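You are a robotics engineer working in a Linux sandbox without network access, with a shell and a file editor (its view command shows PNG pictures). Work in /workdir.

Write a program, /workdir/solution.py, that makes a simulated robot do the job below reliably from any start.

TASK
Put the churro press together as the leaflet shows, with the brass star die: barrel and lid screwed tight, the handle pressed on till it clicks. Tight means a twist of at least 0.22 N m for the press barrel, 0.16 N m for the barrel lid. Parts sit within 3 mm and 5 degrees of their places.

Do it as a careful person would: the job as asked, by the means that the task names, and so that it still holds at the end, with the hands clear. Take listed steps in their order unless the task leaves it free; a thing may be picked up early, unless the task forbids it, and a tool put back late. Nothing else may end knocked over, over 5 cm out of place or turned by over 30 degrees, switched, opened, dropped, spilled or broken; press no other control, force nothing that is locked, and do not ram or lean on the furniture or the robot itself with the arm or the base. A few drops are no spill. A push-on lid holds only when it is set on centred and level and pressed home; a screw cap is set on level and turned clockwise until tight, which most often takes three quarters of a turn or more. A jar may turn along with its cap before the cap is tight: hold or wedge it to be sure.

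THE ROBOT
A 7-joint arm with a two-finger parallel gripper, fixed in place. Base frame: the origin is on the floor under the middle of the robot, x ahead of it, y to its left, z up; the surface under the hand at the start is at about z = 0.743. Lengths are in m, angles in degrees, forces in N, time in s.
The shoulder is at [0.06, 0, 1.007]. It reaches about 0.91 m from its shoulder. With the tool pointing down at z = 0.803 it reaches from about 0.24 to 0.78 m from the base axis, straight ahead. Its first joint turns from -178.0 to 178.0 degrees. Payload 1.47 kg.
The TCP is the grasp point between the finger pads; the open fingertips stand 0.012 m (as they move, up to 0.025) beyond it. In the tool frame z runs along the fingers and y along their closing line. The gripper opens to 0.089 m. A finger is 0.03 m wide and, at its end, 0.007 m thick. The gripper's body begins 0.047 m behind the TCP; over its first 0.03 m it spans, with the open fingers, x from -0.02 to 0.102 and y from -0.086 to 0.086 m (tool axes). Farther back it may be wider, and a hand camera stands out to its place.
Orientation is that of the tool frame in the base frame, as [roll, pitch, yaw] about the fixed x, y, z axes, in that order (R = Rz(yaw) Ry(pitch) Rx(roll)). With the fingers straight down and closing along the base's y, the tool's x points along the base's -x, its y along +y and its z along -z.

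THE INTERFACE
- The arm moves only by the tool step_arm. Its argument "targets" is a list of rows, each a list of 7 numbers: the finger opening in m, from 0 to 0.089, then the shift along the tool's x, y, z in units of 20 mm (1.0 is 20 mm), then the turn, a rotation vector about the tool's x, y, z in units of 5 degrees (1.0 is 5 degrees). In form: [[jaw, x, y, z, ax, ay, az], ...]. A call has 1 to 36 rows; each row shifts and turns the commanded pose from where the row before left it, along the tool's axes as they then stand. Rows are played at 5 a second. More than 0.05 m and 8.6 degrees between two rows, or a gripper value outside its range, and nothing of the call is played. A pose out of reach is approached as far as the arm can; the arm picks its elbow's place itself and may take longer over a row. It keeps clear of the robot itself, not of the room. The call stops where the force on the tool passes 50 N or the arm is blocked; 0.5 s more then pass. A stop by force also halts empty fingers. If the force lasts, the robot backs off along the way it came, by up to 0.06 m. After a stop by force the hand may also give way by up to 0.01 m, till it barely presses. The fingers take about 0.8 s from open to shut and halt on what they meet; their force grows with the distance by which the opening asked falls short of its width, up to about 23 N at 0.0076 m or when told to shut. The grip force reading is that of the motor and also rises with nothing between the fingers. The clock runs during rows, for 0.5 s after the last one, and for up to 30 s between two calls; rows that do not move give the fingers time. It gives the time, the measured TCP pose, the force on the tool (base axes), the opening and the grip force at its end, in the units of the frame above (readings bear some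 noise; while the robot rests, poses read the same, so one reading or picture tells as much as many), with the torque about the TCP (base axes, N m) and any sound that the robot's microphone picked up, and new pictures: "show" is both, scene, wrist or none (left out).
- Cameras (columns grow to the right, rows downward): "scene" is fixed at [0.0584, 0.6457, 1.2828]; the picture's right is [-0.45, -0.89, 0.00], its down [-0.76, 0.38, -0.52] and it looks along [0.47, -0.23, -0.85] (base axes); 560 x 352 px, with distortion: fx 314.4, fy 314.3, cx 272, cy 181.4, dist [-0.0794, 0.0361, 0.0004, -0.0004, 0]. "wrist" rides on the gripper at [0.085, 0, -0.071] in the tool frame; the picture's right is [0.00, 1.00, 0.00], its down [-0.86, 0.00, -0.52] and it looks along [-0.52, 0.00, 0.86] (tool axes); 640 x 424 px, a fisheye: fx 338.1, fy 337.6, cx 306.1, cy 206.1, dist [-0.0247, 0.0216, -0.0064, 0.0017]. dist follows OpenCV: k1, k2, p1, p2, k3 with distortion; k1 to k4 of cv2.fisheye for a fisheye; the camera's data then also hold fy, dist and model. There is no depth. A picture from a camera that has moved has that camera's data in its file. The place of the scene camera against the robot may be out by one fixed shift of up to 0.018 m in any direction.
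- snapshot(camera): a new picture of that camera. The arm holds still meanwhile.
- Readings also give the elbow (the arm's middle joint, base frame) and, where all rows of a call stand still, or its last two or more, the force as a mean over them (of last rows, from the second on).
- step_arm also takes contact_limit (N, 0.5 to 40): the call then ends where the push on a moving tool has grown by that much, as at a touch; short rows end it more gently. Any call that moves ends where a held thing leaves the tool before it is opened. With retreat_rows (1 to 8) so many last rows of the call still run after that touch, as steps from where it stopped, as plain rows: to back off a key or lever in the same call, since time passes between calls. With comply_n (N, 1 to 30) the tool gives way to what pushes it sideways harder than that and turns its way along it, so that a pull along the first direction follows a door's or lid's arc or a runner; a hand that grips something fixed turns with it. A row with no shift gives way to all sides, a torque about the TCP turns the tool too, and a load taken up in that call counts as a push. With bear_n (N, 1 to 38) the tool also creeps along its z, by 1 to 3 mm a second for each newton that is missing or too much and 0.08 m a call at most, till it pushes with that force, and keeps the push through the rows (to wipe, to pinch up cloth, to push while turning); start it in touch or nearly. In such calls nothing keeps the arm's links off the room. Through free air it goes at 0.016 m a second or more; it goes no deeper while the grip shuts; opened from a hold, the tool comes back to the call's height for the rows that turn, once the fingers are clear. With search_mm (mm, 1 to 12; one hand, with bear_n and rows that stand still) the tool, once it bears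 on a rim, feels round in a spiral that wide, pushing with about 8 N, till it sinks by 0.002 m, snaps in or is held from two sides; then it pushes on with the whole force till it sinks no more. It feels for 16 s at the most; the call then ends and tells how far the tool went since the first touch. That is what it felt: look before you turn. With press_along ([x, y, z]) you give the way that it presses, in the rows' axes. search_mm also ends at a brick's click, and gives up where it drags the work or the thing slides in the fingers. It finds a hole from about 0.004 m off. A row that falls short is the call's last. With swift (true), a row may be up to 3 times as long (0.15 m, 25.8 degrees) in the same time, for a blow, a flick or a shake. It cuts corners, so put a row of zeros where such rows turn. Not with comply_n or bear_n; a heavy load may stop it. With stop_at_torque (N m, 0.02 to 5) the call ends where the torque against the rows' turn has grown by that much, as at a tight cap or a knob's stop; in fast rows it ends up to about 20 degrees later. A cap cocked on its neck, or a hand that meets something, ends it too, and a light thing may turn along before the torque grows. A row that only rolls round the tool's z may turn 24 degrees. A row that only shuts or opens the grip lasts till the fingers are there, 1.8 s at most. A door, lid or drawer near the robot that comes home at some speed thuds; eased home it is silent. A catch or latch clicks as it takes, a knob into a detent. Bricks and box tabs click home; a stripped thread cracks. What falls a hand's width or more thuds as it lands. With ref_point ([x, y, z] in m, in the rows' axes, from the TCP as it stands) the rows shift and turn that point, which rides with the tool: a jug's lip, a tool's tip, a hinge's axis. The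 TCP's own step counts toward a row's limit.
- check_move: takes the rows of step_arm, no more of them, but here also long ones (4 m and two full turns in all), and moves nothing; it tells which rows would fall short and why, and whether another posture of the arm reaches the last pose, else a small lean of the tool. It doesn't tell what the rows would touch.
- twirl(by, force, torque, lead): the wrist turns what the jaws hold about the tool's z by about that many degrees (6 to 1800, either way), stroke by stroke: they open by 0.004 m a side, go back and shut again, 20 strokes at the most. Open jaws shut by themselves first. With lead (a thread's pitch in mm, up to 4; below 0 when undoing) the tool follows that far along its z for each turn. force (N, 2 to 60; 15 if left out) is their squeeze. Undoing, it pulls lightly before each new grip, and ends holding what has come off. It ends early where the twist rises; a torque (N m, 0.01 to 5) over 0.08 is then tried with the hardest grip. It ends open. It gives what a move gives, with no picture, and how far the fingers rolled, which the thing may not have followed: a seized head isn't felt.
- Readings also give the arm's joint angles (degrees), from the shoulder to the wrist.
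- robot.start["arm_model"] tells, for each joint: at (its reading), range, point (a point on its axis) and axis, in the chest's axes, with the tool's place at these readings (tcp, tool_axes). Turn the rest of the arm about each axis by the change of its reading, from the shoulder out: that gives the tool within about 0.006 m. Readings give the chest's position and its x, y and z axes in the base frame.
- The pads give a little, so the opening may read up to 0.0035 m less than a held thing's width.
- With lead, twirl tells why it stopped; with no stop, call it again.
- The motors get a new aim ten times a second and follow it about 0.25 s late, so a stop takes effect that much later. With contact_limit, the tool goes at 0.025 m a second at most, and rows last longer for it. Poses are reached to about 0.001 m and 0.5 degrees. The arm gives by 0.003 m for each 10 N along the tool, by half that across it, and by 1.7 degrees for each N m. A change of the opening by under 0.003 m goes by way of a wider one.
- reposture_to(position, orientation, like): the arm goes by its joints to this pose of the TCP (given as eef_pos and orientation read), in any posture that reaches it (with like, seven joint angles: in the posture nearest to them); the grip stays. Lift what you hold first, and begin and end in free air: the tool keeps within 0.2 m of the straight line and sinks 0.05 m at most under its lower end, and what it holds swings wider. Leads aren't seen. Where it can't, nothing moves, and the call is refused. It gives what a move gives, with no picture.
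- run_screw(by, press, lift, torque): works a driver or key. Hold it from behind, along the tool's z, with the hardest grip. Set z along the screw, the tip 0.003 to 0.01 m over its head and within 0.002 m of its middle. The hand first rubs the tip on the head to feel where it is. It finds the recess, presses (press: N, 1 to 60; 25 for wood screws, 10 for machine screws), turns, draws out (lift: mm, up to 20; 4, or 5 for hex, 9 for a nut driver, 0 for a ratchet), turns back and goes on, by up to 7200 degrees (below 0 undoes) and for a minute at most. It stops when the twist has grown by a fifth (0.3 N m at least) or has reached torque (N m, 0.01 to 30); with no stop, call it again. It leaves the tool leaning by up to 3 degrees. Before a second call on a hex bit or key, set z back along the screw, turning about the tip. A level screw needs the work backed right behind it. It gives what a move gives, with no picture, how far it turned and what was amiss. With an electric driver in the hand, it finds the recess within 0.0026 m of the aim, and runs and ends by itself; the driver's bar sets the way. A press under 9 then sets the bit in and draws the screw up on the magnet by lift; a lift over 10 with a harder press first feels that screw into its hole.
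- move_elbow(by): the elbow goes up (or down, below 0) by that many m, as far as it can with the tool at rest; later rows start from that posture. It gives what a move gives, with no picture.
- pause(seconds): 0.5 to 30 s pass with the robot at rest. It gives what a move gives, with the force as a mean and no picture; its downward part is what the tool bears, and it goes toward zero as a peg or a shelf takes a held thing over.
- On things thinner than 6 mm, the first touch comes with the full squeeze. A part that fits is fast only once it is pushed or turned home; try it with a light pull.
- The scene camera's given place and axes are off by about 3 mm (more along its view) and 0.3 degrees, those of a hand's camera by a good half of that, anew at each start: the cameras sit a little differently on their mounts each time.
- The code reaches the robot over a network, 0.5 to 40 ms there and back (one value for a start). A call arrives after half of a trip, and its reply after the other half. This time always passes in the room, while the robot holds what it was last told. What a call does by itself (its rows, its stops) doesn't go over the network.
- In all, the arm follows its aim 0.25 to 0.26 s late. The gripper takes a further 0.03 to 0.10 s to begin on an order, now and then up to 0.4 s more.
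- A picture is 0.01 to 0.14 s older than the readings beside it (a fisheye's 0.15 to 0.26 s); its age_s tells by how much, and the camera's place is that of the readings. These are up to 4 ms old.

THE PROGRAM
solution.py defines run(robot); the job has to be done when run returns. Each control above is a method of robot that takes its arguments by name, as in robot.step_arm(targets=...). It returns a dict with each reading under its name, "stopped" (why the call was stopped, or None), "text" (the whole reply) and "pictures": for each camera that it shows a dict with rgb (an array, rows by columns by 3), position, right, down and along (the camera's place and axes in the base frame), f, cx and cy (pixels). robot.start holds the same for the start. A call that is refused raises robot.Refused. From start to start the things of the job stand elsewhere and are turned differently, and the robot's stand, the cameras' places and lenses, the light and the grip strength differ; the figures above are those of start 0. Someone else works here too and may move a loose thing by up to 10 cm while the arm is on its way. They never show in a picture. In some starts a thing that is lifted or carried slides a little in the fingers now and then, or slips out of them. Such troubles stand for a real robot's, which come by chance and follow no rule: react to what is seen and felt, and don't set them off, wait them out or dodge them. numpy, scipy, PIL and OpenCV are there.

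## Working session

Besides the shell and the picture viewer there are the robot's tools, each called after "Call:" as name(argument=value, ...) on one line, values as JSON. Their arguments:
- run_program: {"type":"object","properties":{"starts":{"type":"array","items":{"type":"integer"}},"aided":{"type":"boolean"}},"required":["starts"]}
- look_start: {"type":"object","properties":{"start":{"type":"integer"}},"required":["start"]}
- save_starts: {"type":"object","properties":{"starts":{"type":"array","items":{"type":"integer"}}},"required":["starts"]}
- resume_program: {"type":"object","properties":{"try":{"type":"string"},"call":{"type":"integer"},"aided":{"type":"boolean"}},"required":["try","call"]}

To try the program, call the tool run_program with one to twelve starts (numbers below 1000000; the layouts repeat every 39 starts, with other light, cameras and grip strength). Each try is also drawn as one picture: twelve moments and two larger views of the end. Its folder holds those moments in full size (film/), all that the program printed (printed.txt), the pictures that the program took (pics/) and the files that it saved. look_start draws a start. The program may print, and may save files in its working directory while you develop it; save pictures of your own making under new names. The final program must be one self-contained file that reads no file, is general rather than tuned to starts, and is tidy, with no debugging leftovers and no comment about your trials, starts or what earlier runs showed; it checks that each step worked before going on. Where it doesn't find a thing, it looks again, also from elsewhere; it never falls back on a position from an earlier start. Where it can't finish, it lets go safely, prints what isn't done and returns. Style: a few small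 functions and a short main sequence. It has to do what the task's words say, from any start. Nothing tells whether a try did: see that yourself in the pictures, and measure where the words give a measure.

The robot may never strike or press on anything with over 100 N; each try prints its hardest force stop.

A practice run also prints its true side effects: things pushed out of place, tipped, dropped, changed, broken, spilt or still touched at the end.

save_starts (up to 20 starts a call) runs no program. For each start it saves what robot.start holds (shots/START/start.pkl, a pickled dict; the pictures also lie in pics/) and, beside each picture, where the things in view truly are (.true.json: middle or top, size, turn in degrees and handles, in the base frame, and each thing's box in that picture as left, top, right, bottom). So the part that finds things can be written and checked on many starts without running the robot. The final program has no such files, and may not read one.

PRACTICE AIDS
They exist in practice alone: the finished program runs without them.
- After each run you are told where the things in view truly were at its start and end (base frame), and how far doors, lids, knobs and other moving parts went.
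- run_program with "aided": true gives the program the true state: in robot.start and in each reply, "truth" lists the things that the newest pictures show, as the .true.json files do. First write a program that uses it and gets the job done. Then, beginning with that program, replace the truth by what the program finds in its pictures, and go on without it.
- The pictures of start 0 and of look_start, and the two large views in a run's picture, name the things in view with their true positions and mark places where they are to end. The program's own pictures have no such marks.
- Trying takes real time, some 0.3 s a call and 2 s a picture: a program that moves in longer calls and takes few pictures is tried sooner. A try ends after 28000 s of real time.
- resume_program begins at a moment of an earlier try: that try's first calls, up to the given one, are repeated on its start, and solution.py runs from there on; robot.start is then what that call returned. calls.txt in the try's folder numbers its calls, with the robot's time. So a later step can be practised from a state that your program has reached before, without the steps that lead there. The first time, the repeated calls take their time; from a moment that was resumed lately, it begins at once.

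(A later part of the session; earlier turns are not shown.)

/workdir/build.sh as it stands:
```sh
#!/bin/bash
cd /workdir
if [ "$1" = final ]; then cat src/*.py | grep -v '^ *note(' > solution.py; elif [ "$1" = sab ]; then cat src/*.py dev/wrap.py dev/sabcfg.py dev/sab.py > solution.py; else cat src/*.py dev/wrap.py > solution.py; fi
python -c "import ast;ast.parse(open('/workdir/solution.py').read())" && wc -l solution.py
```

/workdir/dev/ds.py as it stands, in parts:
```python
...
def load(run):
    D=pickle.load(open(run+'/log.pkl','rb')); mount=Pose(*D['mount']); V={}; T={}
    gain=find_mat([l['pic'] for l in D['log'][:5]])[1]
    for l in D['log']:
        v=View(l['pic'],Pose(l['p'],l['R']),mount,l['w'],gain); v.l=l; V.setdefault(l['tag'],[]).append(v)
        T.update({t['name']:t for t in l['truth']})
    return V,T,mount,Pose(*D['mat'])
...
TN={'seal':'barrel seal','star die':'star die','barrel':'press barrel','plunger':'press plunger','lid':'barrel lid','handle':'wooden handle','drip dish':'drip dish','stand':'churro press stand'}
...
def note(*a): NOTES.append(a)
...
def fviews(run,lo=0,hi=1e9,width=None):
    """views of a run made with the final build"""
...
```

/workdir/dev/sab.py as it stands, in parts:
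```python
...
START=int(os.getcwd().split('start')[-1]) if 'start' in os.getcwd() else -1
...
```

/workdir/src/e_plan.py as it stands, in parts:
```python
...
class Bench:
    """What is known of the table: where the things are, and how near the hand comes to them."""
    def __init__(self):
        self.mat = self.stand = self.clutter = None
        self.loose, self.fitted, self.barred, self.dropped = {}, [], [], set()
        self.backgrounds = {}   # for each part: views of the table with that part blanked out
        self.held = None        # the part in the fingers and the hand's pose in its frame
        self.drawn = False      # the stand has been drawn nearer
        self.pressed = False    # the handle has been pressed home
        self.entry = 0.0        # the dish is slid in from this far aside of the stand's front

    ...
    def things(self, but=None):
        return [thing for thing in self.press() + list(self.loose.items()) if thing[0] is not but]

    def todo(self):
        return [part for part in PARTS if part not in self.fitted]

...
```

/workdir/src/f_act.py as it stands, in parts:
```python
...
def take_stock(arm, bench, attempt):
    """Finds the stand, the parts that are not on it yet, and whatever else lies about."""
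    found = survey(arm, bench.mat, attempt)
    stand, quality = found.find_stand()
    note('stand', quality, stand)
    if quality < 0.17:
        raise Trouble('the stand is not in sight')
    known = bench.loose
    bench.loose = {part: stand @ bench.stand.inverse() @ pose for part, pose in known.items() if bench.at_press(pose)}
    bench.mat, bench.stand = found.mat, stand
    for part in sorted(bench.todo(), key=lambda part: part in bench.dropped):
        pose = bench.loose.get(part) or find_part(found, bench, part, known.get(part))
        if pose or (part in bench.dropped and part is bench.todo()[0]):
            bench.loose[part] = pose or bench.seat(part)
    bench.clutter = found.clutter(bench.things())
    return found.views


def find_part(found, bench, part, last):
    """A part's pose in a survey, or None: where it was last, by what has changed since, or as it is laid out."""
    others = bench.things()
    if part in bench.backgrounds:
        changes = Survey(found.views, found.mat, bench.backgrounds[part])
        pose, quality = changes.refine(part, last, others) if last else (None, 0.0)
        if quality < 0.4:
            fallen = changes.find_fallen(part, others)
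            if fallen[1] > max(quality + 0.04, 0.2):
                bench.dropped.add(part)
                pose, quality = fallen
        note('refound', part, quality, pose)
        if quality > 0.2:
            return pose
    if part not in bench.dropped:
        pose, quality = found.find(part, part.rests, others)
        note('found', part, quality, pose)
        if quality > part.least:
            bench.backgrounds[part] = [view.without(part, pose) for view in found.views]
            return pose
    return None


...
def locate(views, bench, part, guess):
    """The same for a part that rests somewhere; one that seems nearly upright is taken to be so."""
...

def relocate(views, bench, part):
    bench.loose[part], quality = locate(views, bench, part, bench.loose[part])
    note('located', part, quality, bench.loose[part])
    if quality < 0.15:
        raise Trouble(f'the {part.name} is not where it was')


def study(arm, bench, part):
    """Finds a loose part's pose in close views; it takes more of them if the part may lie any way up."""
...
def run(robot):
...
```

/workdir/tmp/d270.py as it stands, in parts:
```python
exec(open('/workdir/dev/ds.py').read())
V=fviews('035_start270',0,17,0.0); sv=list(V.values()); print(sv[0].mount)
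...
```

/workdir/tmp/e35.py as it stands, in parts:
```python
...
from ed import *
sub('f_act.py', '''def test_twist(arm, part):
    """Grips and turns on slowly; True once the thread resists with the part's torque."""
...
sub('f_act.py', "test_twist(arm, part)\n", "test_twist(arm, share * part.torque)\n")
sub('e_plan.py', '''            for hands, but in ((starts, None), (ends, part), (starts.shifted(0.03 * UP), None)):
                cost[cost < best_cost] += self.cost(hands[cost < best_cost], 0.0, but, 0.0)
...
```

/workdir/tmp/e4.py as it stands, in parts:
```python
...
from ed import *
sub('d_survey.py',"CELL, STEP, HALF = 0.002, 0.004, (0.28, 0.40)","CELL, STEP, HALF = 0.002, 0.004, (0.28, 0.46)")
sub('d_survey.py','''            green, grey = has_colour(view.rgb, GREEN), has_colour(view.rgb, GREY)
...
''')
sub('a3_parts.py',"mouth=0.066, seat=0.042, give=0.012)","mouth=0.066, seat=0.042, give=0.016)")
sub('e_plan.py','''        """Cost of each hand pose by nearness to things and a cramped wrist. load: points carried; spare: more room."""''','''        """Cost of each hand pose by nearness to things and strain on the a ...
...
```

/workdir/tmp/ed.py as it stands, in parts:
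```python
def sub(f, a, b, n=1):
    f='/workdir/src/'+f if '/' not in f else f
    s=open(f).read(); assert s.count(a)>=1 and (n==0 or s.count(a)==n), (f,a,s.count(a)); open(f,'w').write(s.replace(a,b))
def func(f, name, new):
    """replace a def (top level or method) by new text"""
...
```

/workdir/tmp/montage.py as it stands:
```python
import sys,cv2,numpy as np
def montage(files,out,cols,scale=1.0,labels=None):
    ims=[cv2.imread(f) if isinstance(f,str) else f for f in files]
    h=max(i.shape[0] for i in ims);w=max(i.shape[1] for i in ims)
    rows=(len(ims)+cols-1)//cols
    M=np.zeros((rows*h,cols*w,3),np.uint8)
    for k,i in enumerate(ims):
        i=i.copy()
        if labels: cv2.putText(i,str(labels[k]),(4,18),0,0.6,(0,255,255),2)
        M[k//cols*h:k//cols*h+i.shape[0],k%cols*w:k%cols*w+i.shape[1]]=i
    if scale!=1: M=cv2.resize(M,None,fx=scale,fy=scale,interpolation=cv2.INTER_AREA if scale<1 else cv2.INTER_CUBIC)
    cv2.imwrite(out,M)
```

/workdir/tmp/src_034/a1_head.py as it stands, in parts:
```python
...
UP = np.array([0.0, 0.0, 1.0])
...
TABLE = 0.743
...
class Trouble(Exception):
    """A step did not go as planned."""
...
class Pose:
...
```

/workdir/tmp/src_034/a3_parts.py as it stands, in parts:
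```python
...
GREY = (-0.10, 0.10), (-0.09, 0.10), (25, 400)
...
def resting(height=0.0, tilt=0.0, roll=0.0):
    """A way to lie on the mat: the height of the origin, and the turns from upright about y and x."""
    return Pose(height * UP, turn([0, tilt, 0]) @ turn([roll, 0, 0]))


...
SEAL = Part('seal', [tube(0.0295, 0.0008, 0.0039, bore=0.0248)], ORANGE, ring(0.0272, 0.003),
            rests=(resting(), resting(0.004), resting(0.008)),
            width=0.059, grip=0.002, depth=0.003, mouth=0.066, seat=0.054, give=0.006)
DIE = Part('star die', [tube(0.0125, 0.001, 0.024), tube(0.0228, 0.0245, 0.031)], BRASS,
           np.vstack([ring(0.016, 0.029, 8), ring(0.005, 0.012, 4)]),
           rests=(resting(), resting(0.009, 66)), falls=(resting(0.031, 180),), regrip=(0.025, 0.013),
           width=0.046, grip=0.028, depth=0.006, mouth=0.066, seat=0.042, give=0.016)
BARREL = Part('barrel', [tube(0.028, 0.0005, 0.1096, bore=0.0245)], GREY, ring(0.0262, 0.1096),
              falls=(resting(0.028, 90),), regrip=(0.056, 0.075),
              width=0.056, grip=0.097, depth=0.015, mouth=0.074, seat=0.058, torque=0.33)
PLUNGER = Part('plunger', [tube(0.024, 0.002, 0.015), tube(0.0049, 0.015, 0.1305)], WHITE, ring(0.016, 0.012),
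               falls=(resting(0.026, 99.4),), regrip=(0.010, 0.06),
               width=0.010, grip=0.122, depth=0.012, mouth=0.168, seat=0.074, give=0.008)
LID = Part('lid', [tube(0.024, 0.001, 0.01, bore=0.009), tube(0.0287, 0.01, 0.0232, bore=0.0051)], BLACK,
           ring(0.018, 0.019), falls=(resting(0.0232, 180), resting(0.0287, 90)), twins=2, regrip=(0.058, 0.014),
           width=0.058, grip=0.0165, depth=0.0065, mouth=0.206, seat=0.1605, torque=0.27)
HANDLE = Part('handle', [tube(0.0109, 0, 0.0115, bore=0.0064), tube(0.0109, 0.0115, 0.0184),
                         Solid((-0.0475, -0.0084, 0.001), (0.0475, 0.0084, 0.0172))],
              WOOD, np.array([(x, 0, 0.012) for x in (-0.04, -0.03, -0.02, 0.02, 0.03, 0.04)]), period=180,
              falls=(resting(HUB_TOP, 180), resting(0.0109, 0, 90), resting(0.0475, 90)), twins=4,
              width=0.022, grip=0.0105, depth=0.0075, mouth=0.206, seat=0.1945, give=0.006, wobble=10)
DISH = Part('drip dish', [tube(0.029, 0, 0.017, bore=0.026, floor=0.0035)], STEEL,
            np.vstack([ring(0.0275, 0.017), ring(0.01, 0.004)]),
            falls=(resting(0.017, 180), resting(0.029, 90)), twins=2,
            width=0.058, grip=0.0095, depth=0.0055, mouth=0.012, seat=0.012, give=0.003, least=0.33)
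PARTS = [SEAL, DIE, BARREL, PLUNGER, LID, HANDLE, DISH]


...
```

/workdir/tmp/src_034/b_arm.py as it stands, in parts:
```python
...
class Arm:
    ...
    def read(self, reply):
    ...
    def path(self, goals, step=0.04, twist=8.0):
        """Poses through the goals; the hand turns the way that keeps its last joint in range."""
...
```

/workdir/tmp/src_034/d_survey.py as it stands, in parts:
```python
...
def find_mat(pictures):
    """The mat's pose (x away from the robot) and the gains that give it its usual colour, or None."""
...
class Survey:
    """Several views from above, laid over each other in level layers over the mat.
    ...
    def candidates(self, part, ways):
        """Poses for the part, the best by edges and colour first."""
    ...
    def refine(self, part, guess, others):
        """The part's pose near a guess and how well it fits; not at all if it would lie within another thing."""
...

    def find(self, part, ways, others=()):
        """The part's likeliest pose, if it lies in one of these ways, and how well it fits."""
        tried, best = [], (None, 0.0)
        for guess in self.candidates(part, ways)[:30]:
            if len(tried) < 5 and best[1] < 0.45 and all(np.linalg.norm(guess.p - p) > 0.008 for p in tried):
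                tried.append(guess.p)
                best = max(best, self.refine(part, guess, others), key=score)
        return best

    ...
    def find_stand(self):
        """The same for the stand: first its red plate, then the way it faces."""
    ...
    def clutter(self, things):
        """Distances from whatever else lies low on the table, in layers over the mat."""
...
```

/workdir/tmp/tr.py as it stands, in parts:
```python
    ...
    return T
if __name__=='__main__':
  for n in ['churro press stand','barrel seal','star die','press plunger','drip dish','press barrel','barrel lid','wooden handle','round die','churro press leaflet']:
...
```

View /workdir/tmp/a.png

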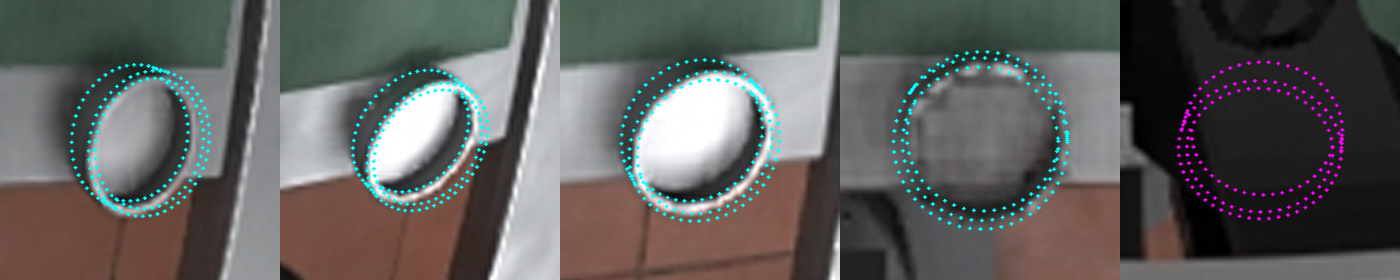

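```bash
cd /workdir && ls shots | tr '\n' ' '; ls shots/36 shots/36/pics 2>/dev/null; ls runs | awk -F_ '{print $1}' | uniq -c | tr '\n' ' '; python - <<'EOF'
import json,glob
L={}
for f in sorted(glob.glob('/workdir/shots/*/**/*.true.json',recursive=True)):
    n=int(f.split('/')[3]); d=json.load(open(f)); d=d if isinstance(d,list) else d.get('things',d)
    for t in d: L.setdefault(n%39,{}).setdefault(t['name'],[]).append((n,t))
print(len(L)); 
for k in sorted(L): print(k,[(n,t['centre']) for n,t in L[k].get('drip dish',[])][:3],[(t['centre']) for n,t in L[k].get('round die',[])][:1],[(t['centre']) for n,t in L[k].get('star die',[])][:1])
print(L[36]['round die'][0])
EOF
```

```text
0 1 10 11 12 13 14 15 16 17 18 19 2 20 21 22 23 24 25 26 27 28 29 3 30 31 32 33 34 35 36 37 38 4 5 6 7 8 9 shots/36:
pics
start.pkl

shots/36/pics:
000_scene.json
000_scene.png
000_scene.true.json
000_wrist.json
000_wrist.png
000_wrist.true.json
      1 002       1 004       1 005       1 006       1 007       1 008       1 009       1 010       1 011       2 012       2 013       6 014      12 015       1 016       2 017       4 018       4 019       6 020       1 021       1 022       6 023      12 024       9 025      12 026       8 027       7 028      12 029      12 030      12 031      12 032       1 033       8 034      12 035 39
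0 [(0, [0.158, 0.329, 0.751]), (0, [0.158, 0.329, 0.751])] [[0.162, 0.459, 0.763]] [[0.053, 0.429, 0.758]]
1 [(1, [0.537, 0.198, 0.751]), (1, [0.537, 0.198, 0.751])] [[0.303, 0.459, 0.763]] [[0.303, 0.598, 0.759]]
2 [(2, [0.341, -0.197, 0.751]), (2, [0.341, -0.197, 0.751])] [[0.389, 0.16, 0.763]] [[0.601, 0.278, 0.759]]
3 [(3, [0.437, 0.287, 0.751]), (3, [0.437, 0.287, 0.751])] [] [[0.296, 0.524, 0.759]]
4 [(4, [0.576, 0.393, 0.751]), (4, [0.576, 0.393, 0.751])] [[0.268, 0.494, 0.763]] [[0.154, 0.436, 0.757]]
5 [(5, [0.549, 0.325, 0.751]), (5, [0.549, 0.325, 0.751])] [[0.162, 0.459, 0.763]] [[0.234, 0.276, 0.759]]
6 [(6, [0.427, 0.336, 0.751]), (6, [0.427, 0.336, 0.751])] [] [[0.212, 0.602, 0.757]]
7 [(7, [0.371, -0.336, 0.751]), (7, [0.371, -0.336, 0.751])] [[0.494, -0.056, 0.763]] [[0.482, 0.053, 0.759]]
8 [(8, [0.485, 0.358, 0.751]), (8, [0.485, 0.358, 0.751])] [[0.233, 0.459, 0.763]] [[0.303, 0.413, 0.759]]
9 [(9, [0.201, 0.42, 0.751]), (9, [0.201, 0.42, 0.751])] [[0.162, 0.6, 0.763]] [[0.049, 0.663, 0.761]]
10 [(10, [0.246, 0.224, 0.75]), (10, [0.246, 0.224, 0.75])] [[0.091, 0.53, 0.763]] [[0.11, 0.765, 0.756]]
11 [(11, [0.307, -0.188, 0.751]), (11, [0.307, -0.188, 0.751])] [] [[0.596, 0.261, 0.759]]
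12 [(12, [0.565, 0.347, 0.751]), (12, [0.565, 0.347, 0.751])] [[0.233, 0.459, 0.763]] [[0.186, 0.397, 0.759]]
13 [(13, [0.449, 0.321, 0.751]), (13, [0.449, 0.321, 0.751])] [[0.197, 0.565, 0.763]] [[0.207, 0.816, 0.756]]
14 [(14, [0.165, 0.397, 0.751]), (14, [0.165, 0.397, 0.751])] [[0.127, 0.494, 0.763]] [[0.056, 0.442, 0.759]]
15 [(15, [0.53, 0.167, 0.751]), (15, [0.53, 0.167, 0.751])] [[0.303, 0.459, 0.763]] [[0.303, 0.651, 0.759]]
16 [(16, [0.138, 0.345, 0.751]), (16, [0.138, 0.345, 0.751])] [[0.197, 0.424, 0.763]] [[0.326, 0.303, 0.759]]
17 [(17, [0.445, 0.434, 0.751]), (17, [0.445, 0.434, 0.751])] [[0.162, 0.6, 0.763]] [[0.1, 0.51, 0.756]]
18 [(18, [0.451, 0.303, 0.751]), (18, [0.451, 0.303, 0.751])] [[0.197, 0.424, 0.763]] [[0.074, 0.435, 0.759]]
19 [(19, [0.548, 0.033, 0.751]), (19, [0.548, 0.033, 0.751])] [[0.389, 0.26, 0.763]] [[0.554, 0.337, 0.759]]
20 [(20, [0.408, 0.216, 0.751]), (20, [0.408, 0.216, 0.751])] [[0.162, 0.459, 0.763]] [[0.258, 0.664, 0.759]]
21 [(21, [0.192, 0.437, 0.751]), (21, [0.192, 0.437, 0.751])] [[0.162, 0.53, 0.763]] [[0.182, 0.628, 0.759]]
22 [(22, [0.508, 0.379, 0.751]), (22, [0.508, 0.379, 0.751])] [[0.127, 0.494, 0.763]] [[0.209, 0.559, 0.759]]
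23 [(23, [0.21, 0.344, 0.751]), (23, [0.21, 0.344, 0.751])] [[0.233, 0.459, 0.763]] [[0.125, 0.469, 0.759]]
24 [(24, [0.155, 0.388, 0.751]), (24, [0.155, 0.388, 0.751])] [[0.127, 0.494, 0.763]] [[0.223, 0.635, 0.759]]
25 [(25, [0.309, 0.154, 0.751]), (25, [0.309, 0.154, 0.751])] [[0.389, 0.21, 0.763]] [[0.307, 0.249, 0.759]]
26 [(26, [0.54, 0.189, 0.751]), (26, [0.54, 0.189, 0.751])] [[0.268, 0.424, 0.763]] [[0.299, 0.669, 0.756]]
27 [(27, [0.22, 0.345, 0.751]), (27, [0.22, 0.345, 0.751])] [] [[0.193, 0.619, 0.759]]
28 [(28, [0.452, 0.197, 0.751]), (28, [0.452, 0.197, 0.751])] [[0.197, 0.424, 0.763]] [[0.231, 0.625, 0.759]]
29 [(29, [0.33, 0.216, 0.751]), (29, [0.33, 0.216, 0.751])] [[0.162, 0.53, 0.763]] [[0.151, 0.613, 0.759]]
30 [(30, [0.342, 0.034, 0.751]), (30, [0.342, 0.034, 0.751])] [[0.439, 0.31, 0.763]] [[0.331, 0.396, 0.756]]
31 [(31, [0.113, 0.359, 0.75]), (31, [0.113, 0.359, 0.75])] [[0.162, 0.459, 0.763]] [[0.032, 0.478, 0.759]]
32 [(32, [0.377, 0.228, 0.75]), (32, [0.377, 0.228, 0.75])] [[0.233, 0.53, 0.763]] [[0.129, 0.605, 0.761]]
33 [(33, [0.536, 0.403, 0.751]), (33, [0.536, 0.403, 0.751])] [] [[0.253, 0.664, 0.759]]
34 [(34, [0.526, 0.376, 0.751]), (34, [0.526, 0.376, 0.751])] [[0.303, 0.459, 0.763]] [[0.376, 0.245, 0.758]]
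35 [(35, [0.286, 0.445, 0.751]), (35, [0.286, 0.445, 0.751])] [[0.233, 0.53, 0.763]] [[0.365, 0.393, 0.759]]
36 [(36, [0.314, 0.14, 0.75]), (36, [0.314, 0.14, 0.75])] [[0.162, 0.459, 0.763]] [[0.187, 0.596, 0.759]]
37 [(37, [0.254, 0.366, 0.751]), (37, [0.254, 0.366, 0.751])] [[0.233, 0.459, 0.763]] [[0.131, 0.458, 0.759]]
38 [(38, [0.482, 0.412, 0.751]), (38, [0.482, 0.412, 0.751])] [] [[0.081, 0.503, 0.759]]
(36, {'name': 'round die', 'centre': [0.162, 0.459, 0.763], 'size': [0.046, 0.046, 0.032], 'yaw': -45.0, 'tilt': 0, 'foot_top_z': [0.747, 0.779], 'box': [313, 185, 337, 206]})
```

```bash
cd /workdir && cat > tmp/margins.py <<'EOF'
exec(open('/workdir/dev/ds.py').read())
import re
from multiprocessing import Pool
L={}
for f in sorted(glob.glob('/workdir/shots/*/pics/*.true.json')):
    d=json.load(open(f)); d=d if isinstance(d,list) else d.get('things',d)
    for t in d: L.setdefault(int(f.split('/')[3]),{})[t['name']]=np.array(t['centre'])
SPARE=replace(DIE,name='round die',colour=GREY,rests=(resting(0.004),),falls=())
def one(run):
    n=int(run.split('start')[1]); T=L[n%39]
    try:
        sv=list(fviews(run,0,20,0.0).values())[:5]
        b=Bench(); b.mat=find_mat([v.picture for v in sv])[0]; S=Survey(sv,b.mat); b.stand=S.find_stand()[0]
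    except Exception as e: return run,None
    out={}
    for p in PARTS:
        tried=[]; res=[]
        for g in S.candidates(p,p.rests)[:30]:
            if len(tried)<4 and all(np.linalg.norm(g.p-q)>0.008 for q in tried):
                tried.append(g.p); pose,q=S.refine(p,g,b.things()); res.append((pose,q))
        res.sort(key=lambda r:-r[1]); t=T.get(TN[p.name])
        mid=lambda pose: pose.p+pose.axis*p.height/2
        good=[r for r in res if t is not None and np.linalg.norm((mid(r[0])-t)[:2])<0.02]
        bad=[r for r in res if t is not None and np.linalg.norm((mid(r[0])-t)[:2])>=0.02]
        out[p.name]=(good[0][1] if good else 0,bad[0][1] if bad else 0,bad[0][0].p if bad else None)
        if p is DISH:
            pose,q=S.find(SPARE,SPARE.rests,b.things()); t2=T.get('round die')
            out['spare']=(q,np.linalg.norm((pose.p-t2)[:2]) if t2 is not None else -1,pose.p)
            out['spare_on_dish']=S.refine(SPARE,Pose(np.array([*t[:2],TABLE+0.004]),np.eye(3)),b.things())[1]
            out['bad_is_spare']=bool(bad) and np.linalg.norm((bad[0][0].p-pose.p)[:2])<0.02
        if res[0][1]>p.least: b.loose[p]=res[0][0]
    return run,out
if __name__=='__main__':
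    runs=[os.path.basename(r) for r in sorted(glob.glob('/workdir/runs/0[23]*_start*')) if int(os.path.basename(r)[:3])>=24]
    with Pool(2) as P: R=dict(P.map(one,runs,1))
    pickle.dump(R,open('/workdir/tmp/margins.pkl','wb'))
EOF
export OMP_NUM_THREADS=1 OPENBLAS_NUM_THREADS=1; time timeout 570 python tmp/margins.py; ls -la tmp/margins.pkl
```

```text
-rw-r--r-- 1 agent agent 103289 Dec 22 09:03 tmp/margins.pkl
real	9m10.791s
user	17m44.031s
sys	0m5.699s
```

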